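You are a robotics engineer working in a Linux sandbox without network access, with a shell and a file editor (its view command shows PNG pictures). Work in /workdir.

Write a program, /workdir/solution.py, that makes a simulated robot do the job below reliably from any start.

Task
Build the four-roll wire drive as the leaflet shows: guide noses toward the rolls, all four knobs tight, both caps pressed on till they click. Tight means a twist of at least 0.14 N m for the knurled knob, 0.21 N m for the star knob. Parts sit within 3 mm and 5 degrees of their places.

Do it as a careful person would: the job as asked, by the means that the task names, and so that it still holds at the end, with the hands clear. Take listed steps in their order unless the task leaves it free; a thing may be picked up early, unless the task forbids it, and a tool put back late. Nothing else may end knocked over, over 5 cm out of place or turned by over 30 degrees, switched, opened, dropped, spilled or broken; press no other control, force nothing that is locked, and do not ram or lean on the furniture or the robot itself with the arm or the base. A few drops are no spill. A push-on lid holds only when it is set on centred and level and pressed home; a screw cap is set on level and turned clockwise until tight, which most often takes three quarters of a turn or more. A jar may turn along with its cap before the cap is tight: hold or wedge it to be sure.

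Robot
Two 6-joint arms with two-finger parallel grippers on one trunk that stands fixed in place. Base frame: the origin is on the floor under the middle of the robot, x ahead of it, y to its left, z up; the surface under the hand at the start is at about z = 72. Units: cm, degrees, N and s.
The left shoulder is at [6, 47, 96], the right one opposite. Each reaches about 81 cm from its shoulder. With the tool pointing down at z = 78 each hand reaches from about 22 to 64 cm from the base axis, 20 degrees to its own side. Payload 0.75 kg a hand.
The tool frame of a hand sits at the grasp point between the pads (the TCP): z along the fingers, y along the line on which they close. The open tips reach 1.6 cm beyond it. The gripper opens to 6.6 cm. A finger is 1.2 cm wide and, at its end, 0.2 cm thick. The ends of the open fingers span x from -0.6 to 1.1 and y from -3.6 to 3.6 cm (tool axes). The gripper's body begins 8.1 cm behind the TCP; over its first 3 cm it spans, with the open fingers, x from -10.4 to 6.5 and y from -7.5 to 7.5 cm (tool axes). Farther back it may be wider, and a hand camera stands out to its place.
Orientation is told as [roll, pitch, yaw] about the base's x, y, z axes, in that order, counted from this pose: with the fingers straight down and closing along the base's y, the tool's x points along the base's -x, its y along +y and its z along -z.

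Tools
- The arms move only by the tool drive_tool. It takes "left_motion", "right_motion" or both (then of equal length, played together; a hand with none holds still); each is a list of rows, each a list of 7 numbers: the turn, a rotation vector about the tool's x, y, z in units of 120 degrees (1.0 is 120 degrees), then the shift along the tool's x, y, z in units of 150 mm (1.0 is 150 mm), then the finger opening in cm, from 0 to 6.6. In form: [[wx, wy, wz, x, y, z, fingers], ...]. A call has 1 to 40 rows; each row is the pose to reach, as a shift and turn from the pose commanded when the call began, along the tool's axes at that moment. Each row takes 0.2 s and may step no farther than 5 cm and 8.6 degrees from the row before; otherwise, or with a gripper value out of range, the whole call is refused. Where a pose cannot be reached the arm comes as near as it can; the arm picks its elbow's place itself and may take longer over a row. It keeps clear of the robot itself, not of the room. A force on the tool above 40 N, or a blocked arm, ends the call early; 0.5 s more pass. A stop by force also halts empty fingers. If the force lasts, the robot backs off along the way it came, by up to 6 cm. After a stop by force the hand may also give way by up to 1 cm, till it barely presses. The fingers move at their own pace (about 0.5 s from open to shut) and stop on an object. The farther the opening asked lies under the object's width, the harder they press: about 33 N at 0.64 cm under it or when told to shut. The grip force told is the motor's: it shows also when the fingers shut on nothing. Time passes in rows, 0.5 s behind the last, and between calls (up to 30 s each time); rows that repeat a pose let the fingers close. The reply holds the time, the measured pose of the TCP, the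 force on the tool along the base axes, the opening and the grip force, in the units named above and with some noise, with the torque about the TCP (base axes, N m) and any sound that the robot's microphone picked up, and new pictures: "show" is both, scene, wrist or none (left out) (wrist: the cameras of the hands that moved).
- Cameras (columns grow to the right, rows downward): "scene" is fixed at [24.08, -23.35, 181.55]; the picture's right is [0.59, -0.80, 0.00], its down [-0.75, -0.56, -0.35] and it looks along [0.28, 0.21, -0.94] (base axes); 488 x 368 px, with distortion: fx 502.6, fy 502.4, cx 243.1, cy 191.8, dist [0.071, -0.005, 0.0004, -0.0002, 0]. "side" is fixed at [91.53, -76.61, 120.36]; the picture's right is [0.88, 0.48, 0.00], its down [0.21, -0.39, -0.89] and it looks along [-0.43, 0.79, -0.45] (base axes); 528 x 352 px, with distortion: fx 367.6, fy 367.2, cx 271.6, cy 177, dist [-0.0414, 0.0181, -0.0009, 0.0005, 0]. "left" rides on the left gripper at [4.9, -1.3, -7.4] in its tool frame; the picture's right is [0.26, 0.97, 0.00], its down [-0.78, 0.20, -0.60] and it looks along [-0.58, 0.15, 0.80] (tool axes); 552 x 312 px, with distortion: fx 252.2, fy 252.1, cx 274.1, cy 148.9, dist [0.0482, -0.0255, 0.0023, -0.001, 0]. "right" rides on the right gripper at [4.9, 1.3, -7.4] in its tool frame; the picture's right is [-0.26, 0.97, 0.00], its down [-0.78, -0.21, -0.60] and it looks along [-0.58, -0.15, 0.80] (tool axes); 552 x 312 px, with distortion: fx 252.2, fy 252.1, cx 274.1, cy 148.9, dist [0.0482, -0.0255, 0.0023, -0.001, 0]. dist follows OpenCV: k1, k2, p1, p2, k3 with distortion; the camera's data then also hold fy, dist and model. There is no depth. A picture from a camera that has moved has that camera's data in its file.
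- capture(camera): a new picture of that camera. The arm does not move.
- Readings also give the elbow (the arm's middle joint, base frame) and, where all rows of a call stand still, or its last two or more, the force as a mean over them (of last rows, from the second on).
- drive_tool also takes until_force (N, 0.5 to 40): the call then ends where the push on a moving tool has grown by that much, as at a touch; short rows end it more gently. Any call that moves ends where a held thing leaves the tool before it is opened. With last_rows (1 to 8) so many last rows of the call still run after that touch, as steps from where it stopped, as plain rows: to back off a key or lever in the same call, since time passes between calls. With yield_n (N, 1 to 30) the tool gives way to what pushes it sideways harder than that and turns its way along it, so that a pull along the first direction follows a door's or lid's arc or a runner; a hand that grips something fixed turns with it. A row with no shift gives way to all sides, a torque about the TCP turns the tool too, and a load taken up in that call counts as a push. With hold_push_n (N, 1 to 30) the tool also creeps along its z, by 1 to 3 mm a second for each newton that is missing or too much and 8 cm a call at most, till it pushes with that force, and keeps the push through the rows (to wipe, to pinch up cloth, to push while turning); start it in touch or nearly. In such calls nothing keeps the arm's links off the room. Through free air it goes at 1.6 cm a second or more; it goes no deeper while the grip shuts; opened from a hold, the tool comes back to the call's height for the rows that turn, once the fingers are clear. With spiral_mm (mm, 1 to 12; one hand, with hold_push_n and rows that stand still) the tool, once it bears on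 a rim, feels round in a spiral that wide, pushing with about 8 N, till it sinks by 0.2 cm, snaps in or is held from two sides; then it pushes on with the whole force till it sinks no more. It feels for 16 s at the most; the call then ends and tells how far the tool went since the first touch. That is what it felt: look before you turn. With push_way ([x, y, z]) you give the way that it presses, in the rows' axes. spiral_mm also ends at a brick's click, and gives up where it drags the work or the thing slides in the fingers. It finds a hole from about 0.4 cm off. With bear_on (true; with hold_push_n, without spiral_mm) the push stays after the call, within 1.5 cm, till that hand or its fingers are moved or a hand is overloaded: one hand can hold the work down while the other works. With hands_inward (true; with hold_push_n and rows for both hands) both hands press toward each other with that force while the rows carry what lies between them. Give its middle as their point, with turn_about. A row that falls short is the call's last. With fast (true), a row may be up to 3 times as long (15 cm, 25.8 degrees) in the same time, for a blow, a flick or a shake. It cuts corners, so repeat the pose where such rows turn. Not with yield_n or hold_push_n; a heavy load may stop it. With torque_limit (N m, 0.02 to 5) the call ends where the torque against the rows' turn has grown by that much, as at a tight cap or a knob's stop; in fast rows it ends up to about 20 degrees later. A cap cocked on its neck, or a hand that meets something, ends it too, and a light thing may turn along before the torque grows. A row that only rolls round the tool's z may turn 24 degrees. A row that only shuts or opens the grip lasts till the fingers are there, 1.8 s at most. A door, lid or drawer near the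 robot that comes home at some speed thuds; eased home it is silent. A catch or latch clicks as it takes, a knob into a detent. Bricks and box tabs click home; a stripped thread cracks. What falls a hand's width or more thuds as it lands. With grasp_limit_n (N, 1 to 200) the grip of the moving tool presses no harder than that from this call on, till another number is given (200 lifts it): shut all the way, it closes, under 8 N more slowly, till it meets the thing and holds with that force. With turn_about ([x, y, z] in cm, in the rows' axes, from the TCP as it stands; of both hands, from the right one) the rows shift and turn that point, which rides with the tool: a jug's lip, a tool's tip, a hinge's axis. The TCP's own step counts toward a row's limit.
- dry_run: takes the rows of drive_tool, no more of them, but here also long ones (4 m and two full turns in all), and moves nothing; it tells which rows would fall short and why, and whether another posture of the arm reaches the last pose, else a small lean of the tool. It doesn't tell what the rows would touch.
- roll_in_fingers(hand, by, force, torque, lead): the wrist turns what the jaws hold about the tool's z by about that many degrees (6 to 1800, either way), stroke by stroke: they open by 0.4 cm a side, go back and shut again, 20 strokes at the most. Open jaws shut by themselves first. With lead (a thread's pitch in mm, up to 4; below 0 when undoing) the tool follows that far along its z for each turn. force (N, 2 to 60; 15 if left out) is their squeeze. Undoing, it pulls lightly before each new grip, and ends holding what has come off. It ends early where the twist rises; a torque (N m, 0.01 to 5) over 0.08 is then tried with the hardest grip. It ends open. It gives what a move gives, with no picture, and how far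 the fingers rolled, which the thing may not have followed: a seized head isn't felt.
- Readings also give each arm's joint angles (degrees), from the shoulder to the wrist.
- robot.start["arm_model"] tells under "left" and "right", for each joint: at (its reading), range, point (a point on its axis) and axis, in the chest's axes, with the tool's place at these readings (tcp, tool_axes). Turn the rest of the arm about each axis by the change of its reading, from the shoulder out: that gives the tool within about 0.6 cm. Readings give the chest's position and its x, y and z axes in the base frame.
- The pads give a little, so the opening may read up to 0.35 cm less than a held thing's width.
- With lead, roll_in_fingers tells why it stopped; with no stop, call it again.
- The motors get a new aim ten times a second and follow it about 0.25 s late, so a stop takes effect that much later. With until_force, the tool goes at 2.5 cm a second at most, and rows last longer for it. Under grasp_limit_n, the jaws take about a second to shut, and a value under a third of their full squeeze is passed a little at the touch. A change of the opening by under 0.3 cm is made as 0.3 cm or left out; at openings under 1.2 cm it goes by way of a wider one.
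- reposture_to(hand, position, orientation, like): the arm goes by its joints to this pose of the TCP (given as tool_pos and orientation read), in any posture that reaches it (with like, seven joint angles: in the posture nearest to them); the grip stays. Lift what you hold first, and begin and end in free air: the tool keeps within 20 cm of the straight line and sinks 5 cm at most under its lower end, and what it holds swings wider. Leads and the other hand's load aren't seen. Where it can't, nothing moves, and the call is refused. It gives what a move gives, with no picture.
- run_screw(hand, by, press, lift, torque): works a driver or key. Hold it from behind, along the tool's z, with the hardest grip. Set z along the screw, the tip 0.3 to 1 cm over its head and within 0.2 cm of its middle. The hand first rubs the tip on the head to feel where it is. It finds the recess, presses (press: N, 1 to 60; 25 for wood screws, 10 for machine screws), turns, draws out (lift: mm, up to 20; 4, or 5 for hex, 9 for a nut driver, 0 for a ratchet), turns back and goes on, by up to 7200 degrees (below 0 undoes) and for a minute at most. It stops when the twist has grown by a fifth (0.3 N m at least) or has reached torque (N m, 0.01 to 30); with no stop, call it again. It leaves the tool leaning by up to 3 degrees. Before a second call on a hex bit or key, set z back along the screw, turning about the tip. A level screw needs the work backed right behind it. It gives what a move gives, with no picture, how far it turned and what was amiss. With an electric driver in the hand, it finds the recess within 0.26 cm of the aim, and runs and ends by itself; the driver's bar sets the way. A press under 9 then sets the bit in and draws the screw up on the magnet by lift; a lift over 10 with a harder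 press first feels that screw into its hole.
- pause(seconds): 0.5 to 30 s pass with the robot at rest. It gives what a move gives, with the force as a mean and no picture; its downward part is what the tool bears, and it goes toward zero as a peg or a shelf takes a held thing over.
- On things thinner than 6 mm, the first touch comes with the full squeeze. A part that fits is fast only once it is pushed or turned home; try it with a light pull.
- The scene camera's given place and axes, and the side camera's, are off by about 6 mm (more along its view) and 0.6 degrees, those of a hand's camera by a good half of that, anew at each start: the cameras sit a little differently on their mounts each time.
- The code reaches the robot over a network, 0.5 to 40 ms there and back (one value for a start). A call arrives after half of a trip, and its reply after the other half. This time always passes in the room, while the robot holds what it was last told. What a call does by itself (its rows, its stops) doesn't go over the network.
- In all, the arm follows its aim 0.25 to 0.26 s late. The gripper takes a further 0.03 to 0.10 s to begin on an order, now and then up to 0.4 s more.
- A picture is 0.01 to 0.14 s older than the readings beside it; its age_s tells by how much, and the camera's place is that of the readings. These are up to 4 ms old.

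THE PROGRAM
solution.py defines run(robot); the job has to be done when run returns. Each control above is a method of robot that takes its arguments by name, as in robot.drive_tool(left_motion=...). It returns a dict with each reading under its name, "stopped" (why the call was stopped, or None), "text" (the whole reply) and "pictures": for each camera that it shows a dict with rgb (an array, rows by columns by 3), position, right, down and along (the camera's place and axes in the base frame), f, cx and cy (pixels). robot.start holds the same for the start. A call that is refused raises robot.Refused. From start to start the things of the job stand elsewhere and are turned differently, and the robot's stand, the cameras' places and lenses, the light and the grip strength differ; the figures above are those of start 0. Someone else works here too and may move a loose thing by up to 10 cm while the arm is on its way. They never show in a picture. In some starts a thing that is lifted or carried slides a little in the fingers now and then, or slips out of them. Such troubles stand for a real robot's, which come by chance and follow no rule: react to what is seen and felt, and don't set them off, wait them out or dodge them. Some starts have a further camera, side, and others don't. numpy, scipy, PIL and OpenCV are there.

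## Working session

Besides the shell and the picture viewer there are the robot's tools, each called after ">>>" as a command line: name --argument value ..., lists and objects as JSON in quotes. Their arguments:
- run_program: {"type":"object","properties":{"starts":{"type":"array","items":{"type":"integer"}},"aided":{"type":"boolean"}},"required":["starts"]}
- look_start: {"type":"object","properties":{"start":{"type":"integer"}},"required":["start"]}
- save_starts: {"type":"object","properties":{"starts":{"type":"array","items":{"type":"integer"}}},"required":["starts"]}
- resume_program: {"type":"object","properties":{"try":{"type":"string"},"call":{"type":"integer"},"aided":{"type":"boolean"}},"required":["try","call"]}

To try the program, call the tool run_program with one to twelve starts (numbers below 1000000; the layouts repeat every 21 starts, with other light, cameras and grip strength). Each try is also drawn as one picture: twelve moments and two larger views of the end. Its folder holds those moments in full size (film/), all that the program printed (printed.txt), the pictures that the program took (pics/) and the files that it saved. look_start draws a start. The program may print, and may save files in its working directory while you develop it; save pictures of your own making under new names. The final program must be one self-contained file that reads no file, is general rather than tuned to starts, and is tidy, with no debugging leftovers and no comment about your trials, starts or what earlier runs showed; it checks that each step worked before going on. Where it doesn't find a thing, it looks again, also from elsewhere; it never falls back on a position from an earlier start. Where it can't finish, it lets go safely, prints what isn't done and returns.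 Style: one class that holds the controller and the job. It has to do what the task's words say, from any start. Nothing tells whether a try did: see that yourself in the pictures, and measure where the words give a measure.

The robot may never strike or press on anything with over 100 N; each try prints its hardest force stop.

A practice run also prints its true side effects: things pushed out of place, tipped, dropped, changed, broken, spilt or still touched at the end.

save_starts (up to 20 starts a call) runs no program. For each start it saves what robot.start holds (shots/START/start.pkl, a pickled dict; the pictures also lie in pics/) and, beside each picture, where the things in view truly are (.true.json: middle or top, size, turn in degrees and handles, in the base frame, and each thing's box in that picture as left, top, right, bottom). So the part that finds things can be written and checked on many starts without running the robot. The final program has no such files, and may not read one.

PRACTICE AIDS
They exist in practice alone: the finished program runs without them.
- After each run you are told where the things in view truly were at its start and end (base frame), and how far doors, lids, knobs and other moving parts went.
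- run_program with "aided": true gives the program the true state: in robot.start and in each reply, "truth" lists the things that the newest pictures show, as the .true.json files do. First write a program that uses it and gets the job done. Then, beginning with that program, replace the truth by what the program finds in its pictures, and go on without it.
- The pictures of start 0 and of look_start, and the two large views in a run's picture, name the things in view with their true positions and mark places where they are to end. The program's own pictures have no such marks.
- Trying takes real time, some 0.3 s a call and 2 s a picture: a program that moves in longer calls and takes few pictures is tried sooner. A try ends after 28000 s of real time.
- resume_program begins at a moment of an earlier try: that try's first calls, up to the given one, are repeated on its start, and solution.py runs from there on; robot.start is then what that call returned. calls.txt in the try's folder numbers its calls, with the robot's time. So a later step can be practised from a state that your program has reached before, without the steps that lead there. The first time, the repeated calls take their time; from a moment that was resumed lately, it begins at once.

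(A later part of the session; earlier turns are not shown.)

```bash
cd /workdir; cat src/g_job.py
```

```text
    # ------------------------------------------------------------ finding the parts

    def forget(self, part):
        self.parts = [other for other in self.parts if other is not part]
        self.last_places.append(part.T[:2, 3])

    def survey_poses(self, cells):
        """Poses high over the table, each with its arm and the cells that its camera would see."""
        fixtures = self.fixtures(1.)
        for arm in self.arms:
            for x, y, tilt, turn in np.ndindex(4, 6, 2, 2):
                target = np.array([36 + 10 * x, (9 * y - 4) * arm.side, TABLE])
                T = self.viewpoint(arm, target, self.bearing(arm, target) * (.3 + .5 * turn), -14 * tilt * DEG, 30)
                if reach_margin(joints_for(arm, T)) > 6:
                    view = SimpleNamespace(T=T @ arm.mount, **arm.lens)
                    eye = view.T[:3, 3]
                    steep = np.linalg.norm(cells - eye, axis=1) < 1.55 * (eye[2] - TABLE)
                    blocked = hidden(cells, eye, fixtures + self.finger_solids(T, 6.6, .6))
                    yield arm, T, in_frame(view, cells, 22) & steep & ~blocked

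    def take_stock(self, clues):
        """Add the missing parts from the clues, those with the most support first."""
        middles = np.array([apply(T, middle_of(name)) for _, name, T in clues]).reshape(-1, 3)
        alike = (cdist(middles, middles) < 1.5) & np.equal.outer(*[[clue[1] for clue in clues]] * 2)
        scores = np.array([clue[0] for clue in clues])
        support = alike @ scores + scores
        for i in np.argsort(-support):
            _, name, T = clues[i]
            room = min(distance(apply(frame, middles[i] + .3 * UP), block)
                       for frame, blocks in self.obstacles() for block in blocks)
            wanted = sum(kind == name for kind, _ in STEPS) - sum(part.kind == name for part in self.parts)
            if support[i] > .15 and wanted and room > .7:
                self.parts.append(SimpleNamespace(kind=name, T=T, placed=False, support=support[i]))

    def survey(self):
        """Look over the table, always where least has been seen, until every part is accounted for."""
        cells = np.array([(x, y, TABLE + 1) for x in range(28, 79, 2) for y in range(-52, 53, 2)])
        need = np.exp(-(np.abs((cells[:, :2] - (52, 0)) / (24, 46)) ** 4).sum(1))
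        for place in self.last_places:
            need += 20 * np.exp(-(np.linalg.norm(cells[:, :2] - place, axis=1) / 10) ** 2)
        poses, known, clues, arm = list(self.survey_poses(cells)), self.parts, [], self.right
        for _ in range(24):
            arm, T, seen = poses.pop(np.argmax([need[seen].sum() * (1 + .5 * (its is arm)) for its, _, seen in poses]))
            self.make_room(arm)
            self.travel(arm, T, 88., grips=6.6, rest=1, show='wrist')
            view, self.parts = self.look(arm), list(known)
            view.blockers += self.fixtures()
            read_tones(view)
            clues += spot_parts(view)
            need[seen] *= .2
            self.take_stock(clues)
            fresh = [part.support for part in self.parts[len(known):]]
            say('survey', arm.name, T[:3, 3], len(self.parts), np.array(fresh))
            if len(self.parts) == len(STEPS) and min(fresh) > .35:
                break
        self.last_places = []

    def find_part(self, part, views, reach, turns=(0,)):
        """Fit a part near where it is thought to stand, searching in the last of the views."""
        views, model = [self.among(view, part) for view in views], part_model(part.kind)
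        guesses = [turned(part.kind, part.T, turn * DEG) for turn in turns]
        fits = []
        for T in search_pose(views[-1], model, guesses, reach)[:3]:
            prior = flat(*T[:2, 3], part.T[2, 3], yaw_of(T))
            fits.append(fit_pose(views, model, T, spread((1, 1, .2), (.4, .4, 8)), (5, 3, 2), prior))
        return best_fit(fits)

    def overlook(self, arm, part, heading):
        """The steepest pose from which the hand's camera sees a part from near by."""
        middle, obstacles = apply(part.T, (0, 0, 1)), self.obstacles()
        poses = [self.viewpoint(arm, middle, heading, tilt * DEG, distance)
                 for tilt in range(-6, 49, 6) for distance in (16, 19)]
        merits = self.rate(arm, poses, 6.6, obstacles)
        return poses[np.argmax(np.minimum(merits, .6))]

    def inspect(self, plan):
        """Look at the plan's part from near by; the view is returned if it is there."""
        arm, part = plan.arm, plan.part
        self.make_room(arm)
        self.reach(arm, self.overlook(arm, part, heading_of(plan.pick)), grips=6.6, show='wrist')
        view, period = self.look(arm), KINDS[part.kind].period
        turns = range(-30, 31, 6) if period or part.kind == 'star' else (0,)
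        fit = best_fit([self.find_part(part, [view], 40, np.add(turns, half)) for half in (0, 180)[:1 + (period > 4)]])
        like = 1.
        if part.T[2, 3] < TABLE + 1:
            toned = self.among(view, part)
            toned.blockers += self.fixtures()
            read_tones(toned)
            like = likeness(toned, part.kind, fit.T)[0]
        say('first', round(fit.share, 2), fit.count, round(like, 2), sh(inv(part.T) @ fit.T))
        if fit.share < .5 or like < .03:
            self.forget(part)
            raise RuntimeError('it is not where it was seen')
        self.settle_part(part, fit.T)
        return view

    @staticmethod
    def settle_part(part, T):
        part.T = flat(*T[:3, 3], yaw_of(T))

    # ------------------------------------------------------------ picking up

    def pick(self, plan, first):
        arm, part, shape = plan.arm, plan.part, KINDS[plan.part.kind]
        planned, opening = part.T, plan.width + 1.4 + 2.2 * abs(plan.skew)
        self.reach(arm, lifted(plan.pick, shape.height - shape.low + .6), grips=opening, show='wrist')
        fit = fit_pose([self.among(view, part) for view in (first, self.look(arm))], part_model(part.kind), part.T,
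                       spread((1, 1, .3), (.4, .4, 8)), (6, 4, 3, 2))
        say('second', round(fit.share, 2), fit.count, sh(inv(part.T) @ fit.T))
        if fit.share < .45:
            raise RuntimeError('it is not seen between the fingers')
        self.settle_part(part, fit.T)
        goal = (part.T @ inv(planned) if shape.period else pose(part.T[:3, 3] - planned[:3, 3])) @ plan.pick
        hold = inv(goal) @ part.T
        above = lifted(goal, shape.height - shape.low + .4)
        miss = self.hover(arm, above, hold[:3, 3], .12, 3)
        self.slide(arm, lifted(above, miss[2]), goal, 6)
        say('down miss', self.tool(arm)[:3, 3] - goal[:3, 3])
        if self.tool(arm)[2, 3] > goal[2, 3] + .45:
            raise RuntimeError('the fingers did not get down beside it')
        self.fingers(arm, 0)
        say('width', arm.width, self.reply[arm.name + '_finger_force'], self.tool(arm)[:3, 3] - goal[:3, 3])
        if not -.45 < arm.width - plan.width < .25 + 2.2 * abs(plan.skew):
            self.fingers(arm, opening)
            raise RuntimeError('the grip has the wrong width')
        arm.part, arm.square = part, hold @ flat(0, 0, 0, plan.skew)
        arm.held = self.between_pads(arm, inv(self.tool(arm)) @ part.T)

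    def fetch(self, name, goal):
        """Take a part of this kind in a grip that suits the goal, by way of the table if need be."""
        for _ in range(6):
            if len(self.parts) < len(STEPS):
                self.survey()
            if not any(part.kind == name and not part.placed for part in self.parts):
                raise RuntimeError('it is nowhere to be seen')
            rough = self.plan_leg(name, goal)
            self.stage = 'pick ' + name
            view = self.inspect(rough)
            plan = self.plan_move(rough.part, rough.goal, [rough.arm])
            say('plan', name, rough.arm.name, 'relay' * (rough.goal is not goal), '%.2f %.2f' % (rough.merit, plan.merit))
            if plan.merit > min(rough.merit - .2, .3):
                self.pick(plan, view)
                if plan.goal is goal:
                    return plan.arm
                self.stage = 'relay ' + name
                self.put_down(plan.arm, [plan.goal])
        raise RuntimeError('no grip suits its place')

    @staticmethod
    def between_pads(arm, held):
        """A pose in the hand as the pads allow it: centred between them and pivoted only about their axis."""
        turn = held[:3, :3] @ arm.square[:3, :3].T
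        return pose((held[0, 3], arm.square[1, 3], held[2, 3]),
                    about(1, np.arctan2(turn[0, 2] - turn[2, 0], turn[0, 0] + turn[2, 2])) @ arm.square[:3, :3])

    @staticmethod
    def hold_errors(arm):
        """The ways in which the held part may lie off its pose in the hand, as columns in its own axes."""
        name, across = arm.part.kind, arm.held[1, :3] * (1, 1, 0)
        axes, pad = np.c_[np.cross(across, UP), across, UP], UP * (KINDS[name].low + .4)
        ways = np.block([[axes, np.cross(pad, axes.T).T], [0 * axes, axes]])
        return ways * spread((.25, .04, .25), (.6, 3, .5 if name in GUIDES else 4))

    # ------------------------------------------------------------ lining up

    def side_view(self, worker):
        """Pose from which the free hand's camera best sees the held part across the working camera's view."""
        arm, tool, part = self.other(worker), self.tool(worker), worker.part
        point = part.T[:3, 3]
        own = (tool @ worker.mount)[:2, 3] - point[:2]
        busy = np.vstack([apply(lifted(tool, dz), hand_points(worker.width, worker.side)[0]) for dz in (0, -3)])
        solids = self.finger_solids(tool, worker.width) + self.solids(part)
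        poses = [self.viewpoint(arm, point, self.bearing(arm, point) + turn * DEG, tilt * DEG, distance)
                 for turn in range(-45, 46, 15) for tilt in (32, 42) for distance in (20, 23, 26, 30)]
        best = None, 0
        for T, merit in zip(poses, self.rate(arm, poses, 6.6, self.obstacles())):
            if merit > .4 and cdist(apply(T, hand_points(6.6, arm.side)[0]), busy).min() > 3.5:
                eye = (T @ arm.mount)[:3, 3]
                way = eye - point
                across = abs(own[0] * way[1] - own[1] * way[0]) / np.linalg.norm(own) / np.linalg.norm(way)
                E, own_solids = part_edges(part.kind, apply(inv(part.T), eye))
                E = E[~hidden(E[:, :3], apply(inv(part.T), eye), own_solids)]
                worth = across * (~hidden(apply(part.T, E[:, :3]), eye, solids)).sum() ** .5 / np.linalg.norm(way)
                if worth > best[1]:
                    best = T, worth
        return best[0]

    def anchor(self, view):
        """Correct a view's pose by the plate in it."""
        fit = fit_pose([self.among(view)], plate_model, self.plate, spread(.1, .2), (4, 3, 2))
        say('plate', view.arm.name, round(fit.share, 2), fit.count, sh(inv(self.plate) @ fit.T))
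        if fit.share > .6:
            view.T = self.plate @ inv(fit.T) @ view.T
        return view

    def both_views(self, arm):
        """Pictures of the free hand's camera, brought to the side if it can be, and of the working hand's."""
        other = self.other(arm)
        side = self.side_view(arm) if other.parked and arm.part else None
        if side is not None:
            self.travel(other, side, grips=6.6, rest=1, show='wrist')
        return [self.anchor(self.look(one)) for one in (other, arm) if not one.parked]

    def measure_hold(self, arm, views):
        """See how the part lies in the hand, searching wider if it has slid."""
        part, errors, model = arm.part, self.hold_errors(arm), part_model(arm.part.kind)
        hand, tool = views[-1].T @ inv(arm.mount), views[-1].tool
        guess, prior = hand @ arm.held, hand @ self.between_pads(arm, arm.held)
        views = [self.among(view, part) for view in views]
        fit = fit_pose(views, model, guess, errors, (7, 5, 3, 2), prior)
        say('hold', round(fit.share, 2), fit.count, sh(inv(guess) @ fit.T), sh(inv(tool) @ fit.T)[:3])
        if fit.share < .7:
            starts = [prior @ step(errors @ (x, 0, z, 0, pivot, 0))
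                      for x in (-1.6, 0, 1.6) for z in (-1.6, 0, 1.6) for pivot in (-5, 0, 5)]
            wide = best_fit([fit_pose(views, model, T, errors, (7, 5, 3, 2)) for T in starts])
            say('wide', round(wide.share, 2), wide.count, sh(inv(guess) @ wide.T))
            fit = wide if wide.share > fit.share + .06 else fit
        if fit.share > .5:
            arm.held, part.T = inv(tool) @ fit.T, fit.T
        return fit.share > .5

    def on_axle(self, seat, name, views):
        """The seat of a part that goes on a pressure arm's axle, moved to where that axle is seen."""
        base = min((part for part in self.parts if part.kind == name), key=lambda p: np.linalg.norm(gap(seat, p.T)[:3]))
        fit = fit_pose([self.among(view, base) for view in views], part_model(name), base.T,
                       spread((.1, .15, .03), (.2, .2, 2)), (4, 3, 2))
        say('base', round(fit.share, 2), fit.count, sh(inv(base.T) @ fit.T))
        if fit.share > .6:
            base.T = flat(*fit.T[:2, 3], base.T[2, 3], yaw_of(fit.T))
        return pose(np.r_[base.T[:2, 3] - seat[:2, 3], 0]) @ seat

    # ------------------------------------------------------------ setting down

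    def push_down(self, arm, force, **options):
        way = forward(arm, arm.command)[:3, :3].T @ -UP
        self.send(arm, [arm.command] * 2, hold_push_n=force, push_way=way.tolist(), **options)

    def lower(self, arm, seat, depth=0.):
        """Lower the held part toward its seat in short steps until it is there or stops; its height is returned."""
        goal = seat @ inv(arm.held)
        while True:
            before = arm.part.T[2, 3] - seat[2, 3]
            after = max(before - .5, depth - .3)
            self.slide(arm, lifted(goal, before), lifted(goal, after), 3)
            height = arm.part.T[2, 3] - seat[2, 3]
            say('  h %.2f' % after, sh(inv(seat) @ arm.part.T), self.reply[arm.name + '_force'])
            if height < depth + .1 or before - height < .15:
                return height

    def let_go(self, arm, T):
        """Take the load off the arm, open a little and rise, leaving the part at the pose T."""
        part, arm.part, arm.way, arm.trim = arm.part, None, np.zeros(6), np.zeros(6)
        part.T = T
        self.send(arm, [self.aim(arm, arm.q, 0)] * 4, [0, 0] + [arm.width + .85] * 2)
        self.glide(arm, lifted(self.tool(arm), KINDS[part.kind].height + 1.5))

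    def put_down(self, arm, goals):
        """Set the held part on the table, at the best of the goals or else at any free place."""
        seat = self.best_seat(arm, goals) if goals else None
        if seat is None:
            spots = self.free_spots(arm.part)
            spots = spots[np.argsort(np.linalg.norm(spots[:, :2] - (38, 4 * arm.side), axis=1))[:40:4]]
            seat = self.best_seat(arm, [flat(*spot, turn * DEG) for spot in spots
                                        for turn in range(0, round(KINDS[arm.part.kind].period / DEG) or 1, 20)])
        if seat is None:
            seat = flat(*spots[0], yaw_of(arm.part.T))
        self.make_room(arm)
        self.reach(arm, lifted(seat @ inv(arm.held), 1.2))
        self.lower(arm, seat, -.5)
        self.let_go(arm, flat(*arm.part.T[:2, 3], TABLE, yaw_of(arm.part.T)))

    def feel_in(self, arm, seat, depth):
        """Come down over the seat and sink to the depth, feeling round for the hole wherever the part bears."""
        name = arm.part.kind
        point = apply(arm.held, (STUD_X - AXLE_X if name == 'arm' else 0, 0, 0))
        self.hover(arm, lifted(seat @ inv(arm.held), KINDS[name].entry + .35), point, .07)
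        for _ in range(3):
            height = self.lower(arm, seat, depth)
            if height < depth + .17:
                return True
            self.push_down(arm, 6, spiral_mm=3)
            say('  spiral', sh(inv(seat) @ arm.part.T), extra(self))
            if arm.part.T[2, 3] - seat[2, 3] > height - .15:
                break
        return False

    def insert(self, arm, goal):
        """Bring the held part onto its seat until both cameras see it there; the seat is returned."""
        part, name, seat = arm.part, arm.part.kind, self.best_seat(arm, [goal])
        depth = THREADS[name][0] if name in THREADS else .4 if name == 'cap' else 0.
        for _ in range(5):
            if seat is None:
                break
            self.stage = 'over ' + name
            self.reach_over(arm, lifted(seat @ inv(arm.held), KINDS[name].entry + 1.))
            views = self.both_views(arm)
            if not self.measure_hold(arm, views):
                break
            if name in ('press', 'cap'):
                seat = self.on_axle(seat, 'arm' if name == 'press' else 'press', views)
            if self.rate(arm, [seat @ inv(arm.held)], arm.width + .5, self.obstacles(part))[0] < -.45:
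                seat = self.best_seat(arm, [goal])
                self.make_room(arm)
                continue
            self.stage = 'insert ' + name
            self.feel_in(arm, seat, depth)
            self.measure_hold(arm, self.both_views(arm))
            off = gap(seat, part.T)
            say('seated?', sh(inv(seat) @ part.T), truth_near(self, seat))
            if np.hypot(*off[:2]) < .3 and off[2] < depth + .2 and self.secure(arm, seat):
                return seat
        raise RuntimeError('it did not go onto its place')

    def reach_over(self, arm, goal):
        """Bring the hand to a pose over the seat: straight up if it is there already."""
        tool = self.tool(arm)
        if np.linalg.norm(tool[:2, 3] - goal[:2, 3]) < 1 and np.linalg.norm(gap(tool, goal)[3:]) < 8 * DEG:
            self.glide(arm, lifted(tool, goal[2, 3] - tool[2, 3]))
            self.glide(arm, goal)
        else:
            self.reach(arm, goal)

    def secure(self, arm, seat):
        """Before the fingers open: a cap has to click, a knob to take on its thread."""
        if arm.part.kind == 'cap':
            for force in (14, 20, 26, 30):
                self.push_down(arm, force)
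                say('push', force, sh(inv(seat) @ arm.part.T), extra(self))
                if any(word in self.reply['text'] for word in ('snap', 'click')):
                    return True
            return False
        return arm.part.kind not in THREADS or self.start_thread(arm, seat)

    # ------------------------------------------------------------ the knobs

    def start_thread(self, arm, seat):
        """Give the held knob a first turn and try it with a light pull."""
        axis, tool, arm.trim = pose(seat[:3, 3]), self.tool(arm), np.zeros(6)

        def at(angle, dz):
            return axis @ flat(0, 0, dz, angle * DEG) @ inv(axis) @ tool

        angles = np.arange(-20, 21, 4)
        merits = self.rate(arm, [at(a, 0) for a in angles], arm.width, self.obstacles(arm.part), 1.)
        first, *_, last = angles[(merits > min(merits[5] - .2, 0)) | (np.abs(angles) < 5)]
        turn = [at(a, -.3) for a in np.r_[last * ease(4), last + (first - last) * ease(8)]]
        self.follow(arm, [joints_for(arm, T) for T in turn])
        before = arm.part.T[2, 3]
        self.follow(arm, [joints_for(arm, at(first, dz)) for dz in (.2, .4, .6, .6)])
        rise = arm.part.T[2, 3] - before
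        self.follow(arm, [joints_for(arm, at(first, dz)) for dz in (.3, 0, -.1)])
        say('thread', first, last, 'rise %.2f' % rise)
        return rise < .3

    def twist(self, arm, axis):
        """Torque on the hand about an upright axis, in N m."""
        lever = (self.tool(arm)[:3, 3] - axis) / 100
        return self.reply[arm.name + '_torque'][2] + np.cross(lever, self.reply[arm.name + '_force'])[2]

    def tighten(self, part):
        """Run a knob down its thread stroke by stroke, the last part under a torque limit, until it turns no more."""
        plan, (rest, pitch, limit) = self.plan_strokes(part), THREADS[part.kind]
        arm, axis, opening = plan.arm, part.T[:3, 3], KINDS[part.kind].width + 1.
        say('strokes', arm.name, plan.tilt / DEG, plan.middle / DEG, plan.half / DEG)

        def at(x):
            hold = grasp(part.kind, plan.middle + x * plan.half, plan.tilt)[0]
            return pose(axis + UP * max(rest - part.turns * pitch, .1)) @ hold

        def sweep(a, b):
            return [joints_for(arm, at(x)) for x in a + (b - a) * glide_in(int(abs(b - a) * plan.half / (6 * DEG)) + 2)]

        def position():
            return wrap(heading_of(self.tool(arm)) - plan.middle) / plan.half

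        self.make_room(arm)
        self.reach(arm, lifted(at(0), KINDS[part.kind].height + .3), grips=opening)
        miss = self.hover(arm, lifted(at(0), KINDS[part.kind].height), np.zeros(3), .15, 2)
        self.slide(arm, lifted(at(0), KINDS[part.kind].height + miss[2]), at(0))
        arm.trim, careful, stops = np.zeros(6), False, 0
        while stops < 2:
            if part.turns > 12:
                raise RuntimeError('it turns without getting tight')
            back, forth = sweep(position(), 1), sweep(1, -1)
            path = [arm.q] + back + back[-1:] * 2
            grips = [opening] * (len(path) - 1) + [0]
            careful = careful or part.turns + plan.half / np.pi > QUICK_TURNS
            if careful:
                self.follow(arm, path, grips)
                start, done = position(), self.follow(arm, forth, torque_limit=limit)
            else:
                start, done = 1, self.follow(arm, path + forth, grips + [0] * len(forth))
            angle = (start - position()) * plan.half
            part.turns += angle / (2 * np.pi)
            say('stroke', careful, done, 'turns %.2f %.0f' % (part.turns, angle / DEG), 'twist %.2f' % self.twist(arm, axis),
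                self.reply[arm.name + '_force'], arm.width, truth_near(self, part.T), extra(self))
            if arm.width < KINDS[part.kind].width - .6:
                raise RuntimeError('the fingers missed it')
            stops = 0 if done or not careful else 1 if angle > 15 * DEG else stops + 1
            careful = careful or not done or self.twist(arm, axis) > limit
        self.follow(arm, [arm.q] + sweep(position(), 0), opening)
        self.glide(arm, lifted(self.tool(arm), KINDS[part.kind].height + 1.5))

    # ------------------------------------------------------------ the job

    def confirm(self, arm, part, height):
        """Look at a part that has been let go on its seat."""
        seat, part.T = part.T, lifted(part.T, height)
        fit = self.find_part(part, self.both_views(arm)[::-1], 10, range(0, 60, 10) if part.kind == 'star' else (0,))
        say('confirm', round(fit.share, 2), fit.count, sh(inv(part.T) @ fit.T), truth_near(self, seat))
        part.T = seat

    def mount(self, name, slot):
        """One step of the leaflet, begun anew after any setback."""
        goal, part = self.plate @ pose(slot), None
        for _ in range(8):
            try:
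                if part is None:
                    arm = self.fetch(name, goal)
                    held, seat = arm.part, self.insert(arm, goal)
                    self.stage = 'release ' + name
                    self.let_go(arm, seat)
                    self.confirm(arm, held, THREADS.get(name, [0])[0])
                    part, held.placed, held.turns = held, True, 0.
                if name in THREADS:
                    self.stage = 'tighten ' + name
                    self.tighten(part)
                return True
            except (RuntimeError, self.robot.Refused) as setback:
                print(f'{NAMES[name]}: {setback}')
                say('SETBACK', name, setback)
                self.stage = 'recover ' + name
                self.empty_hands()
        return False

    def empty_hands(self):
        """Put down what a hand still holds, and lift the fingers clear."""
        for arm in self.arms:
            try:
                if arm.part:
                    self.make_room(arm)
                    self.put_down(arm, [])
                elif not arm.parked:
                    self.fingers(arm, max(arm.grip, arm.width + .8))
                    self.glide(arm, lifted(self.tool(arm), np.clip(CARRY_HEIGHT - self.tool(arm)[2, 3], 0, 5)))
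            except (RuntimeError, self.robot.Refused) as setback:
                print(f'{arm.name} hand: {setback}')

    def build(self):
        steps = list(STEPS)
        if self.set_up():
            while steps and self.mount(*steps[0]):
                say('DONE', steps[0][0], self.reply['time'])
                steps.pop(0)
        for arm in self.arms:
            self.park(arm)
        if steps:
            print('Not done:', ', '.join(NAMES[name] for name, _ in steps))
        else:
            print('The wire drive is built.')
```

```bash
cd /workdir; cat src/e_core.py
```

```text
# ---------------------------------------------------------------- the controller and the job

FRICTION = np.array([.28, .8, .27, .14, .08, .26]) * DEG
SAG = np.array([0, .025, .011, .031, .047, 0]) * DEG
ARM_PRIOR = np.r_[np.array([1.2, .8, .8, 3, 3, 3]) * DEG, .8, .8, .4, spread((.3, .3, .6), .35)]
CALIBRATION_PRIOR = np.r_[3, 3, 3 * DEG, ARM_PRIOR, ARM_PRIOR]
CARRY_HEIGHT = TABLE + PLATE_HEIGHT + 7.5


class WireDrive:
    def __init__(self, robot):
        self.robot = robot
        self.reply = start = robot.start
        self.arms = [self.describe_arm(start, name, side) for name, side in (('left', 1), ('right', -1))]
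        self.left, self.right = self.arms
        self.plate = self.plate_guess = self.leaflet = None
        self.parts = []
        self.last_places = []
        self.sightings = []
        self.calibration = np.zeros(len(CALIBRATION_PRIOR))

    @staticmethod
    def describe_arm(start, name, side):
        model = start['arm_model'][name]
        points = np.array(model['point'] + [model['tcp']])
        upper, fore, hand = np.linalg.norm(points[[3, 5, 7]] - points[[1, 3, 5]], axis=1)
        arm = SimpleNamespace(name=name, side=side, shoulder=points[1] + start['chest position'],
                              links=(0, upper, fore, 0, 0, hand), offset=np.zeros(6), shift=np.zeros(3),
                              trim=np.zeros(6), way=np.zeros(6), friction=FRICTION.copy(), part=None, held=None,
                              parked=False, grip=start[name + '_width'], width=start[name + '_width'])
        tool, view = read_pose(start, name), make_view(start['pictures'][name])
        arm.lens = {key: getattr(view, key) for key in ('focal', 'centre', 'dist', 'size')}
        arm.q = inverse(arm, tool)
        arm.command = arm.q - WireDrive.sag(arm, arm.q)
        arm.mount = arm.nominal_mount = inv(tool) @ view.T
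        return arm

    # ------------------------------------------------------------ moving

    @staticmethod
    def sag(arm, q):
        """How far the joints come to rest beyond their command under the hand's weight."""
        T, J = forward(arm, q, True)
        return -SAG * (J[:3].T + np.cross(J[3:].T, -10 * T[:3, 2]))[:, 2]

    @staticmethod
    def tool(arm):
        return tool_at(arm, arm.q)

    def note(self, reply):
        self.reply = reply
        for arm in self.arms:
            arm.q = inverse(arm, read_pose(reply, arm.name))
            arm.width = reply[arm.name + '_width']
            if arm.part:
                arm.part.T = self.tool(arm) @ arm.held

    def send(self, arm, commands, grips=None, **options):
        """Play joint commands as drive_tool rows; False if the robot cut them short."""
        grips = [arm.grip] * len(commands) if grips is None else grips
        rows, last = [], arm.command
        for q, grip in zip(commands, grips):
            sweep = np.abs(forward(arm, last, True)[1] @ (q - last))
            n = int(max(np.linalg.norm(sweep[:3]) / 3.5, np.linalg.norm(sweep[3:]) / (7 * DEG),
                        np.abs(q - last).max() / (9 * DEG))) + 1
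            rows += [(last + (q - last) * (i + 1) / n, grip) for i in range(n)]
            last = q
        while rows:
            batch, rows = rows[:40], rows[40:]
            origin = forward(arm, arm.command)
            motion = [[*map(float, np.roll(gap(origin, forward(arm, q)), 3) / np.repeat([120 * DEG, 15], 3)),
                       float(np.clip(grip, 0, 6.6))] for q, grip in batch]
            extra = {key: value for key, value in options.items() if key != 'show' or not rows}
            self.note(self.robot.drive_tool(**{arm.name + '_motion': motion}, **extra))
            arm.command, arm.grip = batch[-1]
            cut = self.reply['stopped'] or 'out of reach' in self.reply['text'] or 'hold_push_n' in options
            if cut:
                arm.command, arm.way, arm.trim = arm.q - self.sag(arm, arm.q), np.zeros(6), np.zeros(6)
            if arm.part and arm.width < .4:
                part, arm.part = arm.part, None
                self.forget(part)
                raise RuntimeError('it slipped out of the fingers')
            if cut:
                return False
        return True

    def aim(self, arm, q, way):
        """Command that brings the joints to the readings q when they arrive going that way."""
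        return q - self.sag(arm, q) + arm.friction * way + arm.trim

    def follow(self, arm, path, grips=None, rest=0, **options):
        """Go through joint readings, leading each joint by its friction."""
        last, commands = arm.q, []
        for q in path:
            moving = np.abs(q - last) > .06 * DEG
            arm.way = np.where(moving, np.sign(q - last), arm.way)
            last = np.where(moving, q, last)
            commands.append(self.aim(arm, q, arm.way))
        if grips is not None:
            grips = list(np.broadcast_to(grips, len(path))) + [np.ravel(grips)[-1]] * rest
        return self.send(arm, commands + commands[-1:] * rest, grips, **options)

    @staticmethod
    def straight(arm, start, goal, stride=1.):
        """Joint readings along a straight, eased line."""
        d = gap(start, goal)
        n = int(1.5 * max(np.linalg.norm(d[:3]) / stride, np.linalg.norm(d[3:]) / (5 * DEG))) + 1
        return [joints_for(arm, blend(start, goal, t)) for t in ease(n)]

    @staticmethod
    def curved(arm, start, goal):
        """Eased line in joint space, which keeps the wrist from folding, raised wherever it would dip."""
        ends = tool_at(arm, start), tool_at(arm, goal)
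        n = int(1.5 * max(np.linalg.norm(gap(*ends)[:3]) / 3.3, np.abs(goal - start).max() / (8 * DEG))) + 2
        path = []
        for t in ease(n):
            q = start + (goal - start) * t
            p = tool_at(arm, q)[:3, 3]
            dip = max(0, ends[0][2, 3] * (1 - t) + ends[1][2, 3] * t - p[2])
            path.append(q - np.eye(6)[1] * dip / np.linalg.norm((p - arm.shoulder)[:2]))
        return path

    @staticmethod
    def learn(arm, path):
        """After a free move: book the miss of the joints that ran to the end on the command and on their friction."""
        miss = (arm.q - path[-1] - arm.trim).clip(-DEG, DEG)
        miss *= (path[-1] - path[max(-len(path), -5)]) * arm.way > .5 * DEG
        arm.command = arm.command + .2 * miss
        arm.friction = (arm.friction - .1 * miss * arm.way).clip(.3 * FRICTION, 2 * FRICTION)

    def glide(self, arm, goal, stride=1., free=True, **options):
        path = self.straight(arm, self.tool(arm), goal, stride)
        done = self.follow(arm, path, **options)
        if done and free:
            self.learn(arm, path)
        return done

    def travel(self, arm, goal, height=CARRY_HEIGHT, **options):
        """Up, across at a safe height and down."""
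        start, arm.parked = self.tool(arm), False
        top = [lifted(T, max(0, height - T[2, 3])) for T in (start, goal)]
        path = self.straight(arm, start, top[0], 2.) if top[0][2, 3] > start[2, 3] + .3 else [arm.q]
        path += self.curved(arm, path[-1], joints_for(arm, top[1]))
        if top[1][2, 3] > goal[2, 3]:
            path += self.straight(arm, top[1], goal, 2.)
        arm.trim = np.zeros(6)
        done = self.follow(arm, path, **options)
        if done:
            self.learn(arm, path)
        return done

    def reach(self, arm, goal, **options):
        """Go straight to a pose where the way is clear, else over the top; a blocked hand rises and tries again."""
        way = [blend(self.tool(arm), goal, t) for t in np.linspace(.1, .9, 9)]
        if (arm.part is None and np.linalg.norm(gap(way[0], way[-1])[:3]) < 12
                and self.clearance(arm, way, 6.6, self.obstacles()).min() > .3):
            done = self.glide(arm, goal, 2., **options)
        else:
            done = self.travel(arm, goal, **options)
        if not done and not self.travel(arm, goal, CARRY_HEIGHT + 4, **options):
            raise RuntimeError('the hand was stopped on its way')

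    def hover(self, arm, goal, point, slack, tries=4):
        """Come down on a pose, each time from the same side of every joint, till a tool point is within the slack."""
        q = joints_for(arm, goal)
        above = joints_for(arm, lifted(goal, .8)) - q
        arm.way = np.where(np.abs(above) > .05 * DEG, -np.sign(above), 1)
        back = above - arm.way * (2 * arm.friction + np.array([.2, 0, .2, .3, .3, .3]) * DEG)
        for attempt in range(tries):
            command = self.aim(arm, q, arm.way)
            self.send(arm, [command + back * t for t in (1, 1, .6, .3, 0, 0)])
            miss = apply(self.tool(arm), point) - apply(goal, point)
            say('   hover', miss)
            if np.hypot(*miss[:2]) < slack:
                break
            if attempt < tries - 1:
                arm.trim = arm.trim - (arm.q - q) * 1 / (attempt + 1.6)
        return miss

    def slide(self, arm, start, goal, n=4, **options):
        """Shift the command as from one pose to another, leaving the lead of every joint as it is."""
        q = joints_for(arm, start)
        fresh = np.sign(joints_for(arm, goal) - q) * (arm.way == 0) * (np.abs(joints_for(arm, goal) - q) > .05 * DEG)
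        origin, arm.way = arm.command - q + arm.friction * fresh, arm.way + fresh
        return self.send(arm, [origin + joints_for(arm, blend(start, goal, t)) for t in np.arange(1, n + 1) / n], **options)

    def fingers(self, arm, opening, **options):
        return self.send(arm, [arm.command] * 2, [opening] * 2, **options)

    def park(self, arm):
        if not arm.parked:
            self.travel(arm, pose((27, 38 * arm.side, 96), hand_axes(-10 * DEG * arm.side, 0)), 88.)
        arm.parked = True

    def other(self, arm):
        return self.right if arm is self.left else self.left

    def make_room(self, arm):
        self.park(self.other(arm))

    # ------------------------------------------------------------ looking

    def look(self, arm, picture=None):
        """The hand camera's picture at its calibrated pose, with the fingers marked as blocking."""
        picture = picture or (self.reply.get('pictures') or {}).get(arm.name)
        if picture is None:
            picture = self.robot.capture(camera=arm.name)['pictures'][arm.name]
        view = make_view(picture)
        view.arm, view.opening = arm, arm.width
        view.q = inverse(arm, view.T @ inv(arm.nominal_mount))
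        view.tool = tool_at(arm, view.q)
        view.T = view.tool @ arm.mount
        view.blockers = self.finger_solids(view.tool, arm.width)
        view.blockers += self.finger_solids(self.tool(self.other(arm)), self.other(arm).width)
        view.free = ~paint(view, [apply(view.tool, hull) for hull in finger_hulls(arm.width, .2)])
        return view

    @staticmethod
    def finger_solids(tool, opening, grow=.08):
        return [ConvexHull(apply(tool, hull)).equations for hull in finger_hulls(opening, grow)]

    def fixtures(self, grow=0.):
        """The plate's body and the leaflet as convex solids."""
        solids = [block_planes(block, self.plate, grow) for block in PLATE_BLOCKS[:2]]
        return solids if self.leaflet is None else solids + [block_planes(LEAFLET_BLOCK, self.leaflet, grow + .5)]

    def solids(self, subject=None):
        """All known things but the subject, as convex solids."""
        solids = [block_planes(block, part.T, .04) for part in self.parts if part is not subject
                  for block in KINDS[part.kind].blocks]
        return solids if subject is None else solids + [solid @ inv(self.plate) for solid in PLATE_SOLIDS]

    def among(self, view, subject=None):
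        """The view with all known things but its subject as further blockers."""
        return SimpleNamespace(**{**vars(view), 'blockers': view.blockers + self.solids(subject)})

    def set_calibration(self, x):
        self.calibration = x
        self.plate = pose((*x[:2], 0)) @ self.plate_guess @ flat(0, 0, 0, x[2])
        for arm, own in zip(self.arms, x[3:].reshape(2, -1)):
            arm.offset, arm.shift, arm.mount = own[:6], own[6:9], arm.nominal_mount @ step(own[9:])

    def calibrate(self):
        """Joint offsets, arm bases, camera mounts and plate pose that explain all sightings."""
        def residuals(x):
            self.set_calibration(x)
            out = [x / CALIBRATION_PRIOR]
            for arm, q, seen, rows in self.sightings:
                expected = inv(arm.mount)
                if q is not None:
                    expected = expected @ inv(tool_at(arm, q)) @ self.plate
                r = rows[:, :6] @ gap(seen, expected) - rows[:, 6]
                out.append(r / (1 + r @ r / 100) ** .25)
            return np.hstack(out)
        self.set_calibration(least_squares(residuals, self.calibration, x_scale=CALIBRATION_PRIOR, max_nfev=15).x)

    def sight_fingers(self, views):
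        """Find the open fingers in the brightest pixels of several views, in which they alone stay dark."""
        arm, model = views[0].arm, finger_model(views[0].opening)
        view = SimpleNamespace(**{**vars(views[0]), 'T': arm.mount, 'blockers': [], 'free': np.ones_like(views[0].free),
                                  'light': np.max([v.light for v in views], 0),
                                  'rgb': np.max([v.rgb for v in views], 0)})
        vars(view).pop('field', None)
        guesses = [pose(arm.mount[:3, 2] * depth) for depth in np.arange(-1.4, 1.5, .2)]
        fit = best_fit([fit_pose([view], model, T, spread(.5, .6), (6, 4, 3, 2))
                        for T in search_pose(view, model, guesses, 30)[:4]])
        say('fingers', fit.share, sh(fit.T))
        if fit.share > .8:
            self.sightings.append((arm, None, inv(view.T) @ fit.T, condense(fit, np.diag(spread(.01, .1)))))
            self.calibrate()

    def sight_plate(self, view, doubt):
        """Find the plate in a view whose pose may be off by `doubt` degrees."""
        along, guesses = view.T[:3, 2], []
        middle = view.T[:3, 3] + 15 * along
        for roll in np.arange(-(doubt // 2), doubt // 2 + 1) * 2 * DEG:
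            for depth in ((-1.6, 0, 1.6) if doubt > 4 else (-.7, 0, .7) if doubt > 1 else (0,)):
                guesses.append(step(np.r_[middle + depth * along, roll * along]) @ pose(-middle) @ self.plate)
        fit = best_fit([fit_pose([view], plate_model, T, spread(2, 5), (6, 4, 3, 2))
                        for T in search_pose(view, plate_model, guesses, int(8 * doubt))[:4]])
        say('plate', view.arm.name, round(fit.share, 2), fit.count)
        if fit.share < .7 or fit.count < 90:
            return False
        eye = apply(inv(fit.T), view.T[:3, 3])
        errors = np.c_[np.diag(spread(.02, .1)), np.r_[eye * np.linalg.norm(eye) * 2e-4, 0, 0, 0]]
        self.sightings.append((view.arm, view.q, inv(view.T) @ fit.T, condense(fit, errors)))
        self.calibrate()
        return True

    # ------------------------------------------------------------ finding the plate

    @staticmethod
    def viewpoint(arm, target, heading, tilt, distance):
        """Tool pose whose camera sees the target between and beyond the fingers."""
        R = hand_axes(heading, tilt)
        return pose(target - R @ (arm.mount[:3, 3] * (1, 0, 1) + distance * np.array([-.5, 0, .87])), R)

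    @staticmethod
    def bearing(arm, point):
        return np.arctan2(point[1] - arm.shoulder[1], point[0] - arm.shoulder[0])

    def guess_plate(self):
        """Rough place of the plate from the scene camera: the patch of its size that is greyer than the table."""
        view = make_view(self.robot.capture(camera='scene')['pictures']['scene'])
        xs, ys = np.arange(25, 85, .25), np.arange(-40, 40, .25)
        grid = np.stack([*np.meshgrid(xs, ys, indexing='ij'), np.full((len(xs), len(ys)), TABLE + PLATE_HEIGHT)], -1)
        image = np.log(sample(cv2.GaussianBlur(view.rgb, (0, 0), .6), project(view, grid)).clip(0) + 8)
        blue = image[..., 2] - image[..., :2].mean(2)
        grey = np.float32(np.abs(blue - np.median(blue[in_frame(view, grid)]) - .25) < .13) * in_frame(view, grid)
        score = 2 * cv2.blur(grey, (83, 75)) - cv2.blur(grey, (99, 91))
        i, j = np.unravel_index(score.argmax(), score.shape)
        return flat(xs[i] - PLATE_OUTLINE[:, 0].mean(), ys[j], TABLE + PLATE_HEIGHT)

    def calibrate_arm(self, arm):
        middle, found, views = apply(self.plate, (1, 0, 0)), 0, []
        for turn, tilt, distance in ((-25, 12, 24), (-45, 22, 17), (0, 0, 36), (32, 10, 30), (30, 33, 17),
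                                     (0, 18, 16), (-15, 8, 30), (15, 20, 22), (-35, 15, 20), (0, 10, 25)):
            heading = self.bearing(arm, middle) - turn * DEG * arm.side
            poses = [self.viewpoint(arm, middle, heading, (tilt + extra) * DEG, distance) for extra in range(0, 25, 3)]
            poses = [T for T in poses if reach_margin(joints_for(arm, T)) > 5 and T[2, 3] > middle[2] + 6]
            if not poses:
                continue
            self.travel(arm, poses[0], 0., rest=2, show='wrist')
            views.append(self.look(arm))
            found += self.sight_plate(views[-1], 8 if found == 0 else 4 if found < 3 else 2)
            if found == 6:
                break
        self.sight_fingers(views)
        return views if found >= 4 else []

    def set_up(self):
        """Find the plate, calibrate both arms on it and find the leaflet."""
        for _ in range(2):
            for arm in self.arms:
                self.park(arm)
            self.plate_guess, self.sightings, views = self.guess_plate(), [], []
            self.set_calibration(np.zeros(len(CALIBRATION_PRIOR)))
            for arm in self.arms:
                self.make_room(arm)
                views.append(self.calibrate_arm(arm))
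            if all(views):
                views = sum(views, [])
                for view in views:
                    view.T = tool_at(view.arm, view.q) @ view.arm.mount
                self.leaflet = find_leaflet(views)
                return True
        return False
```

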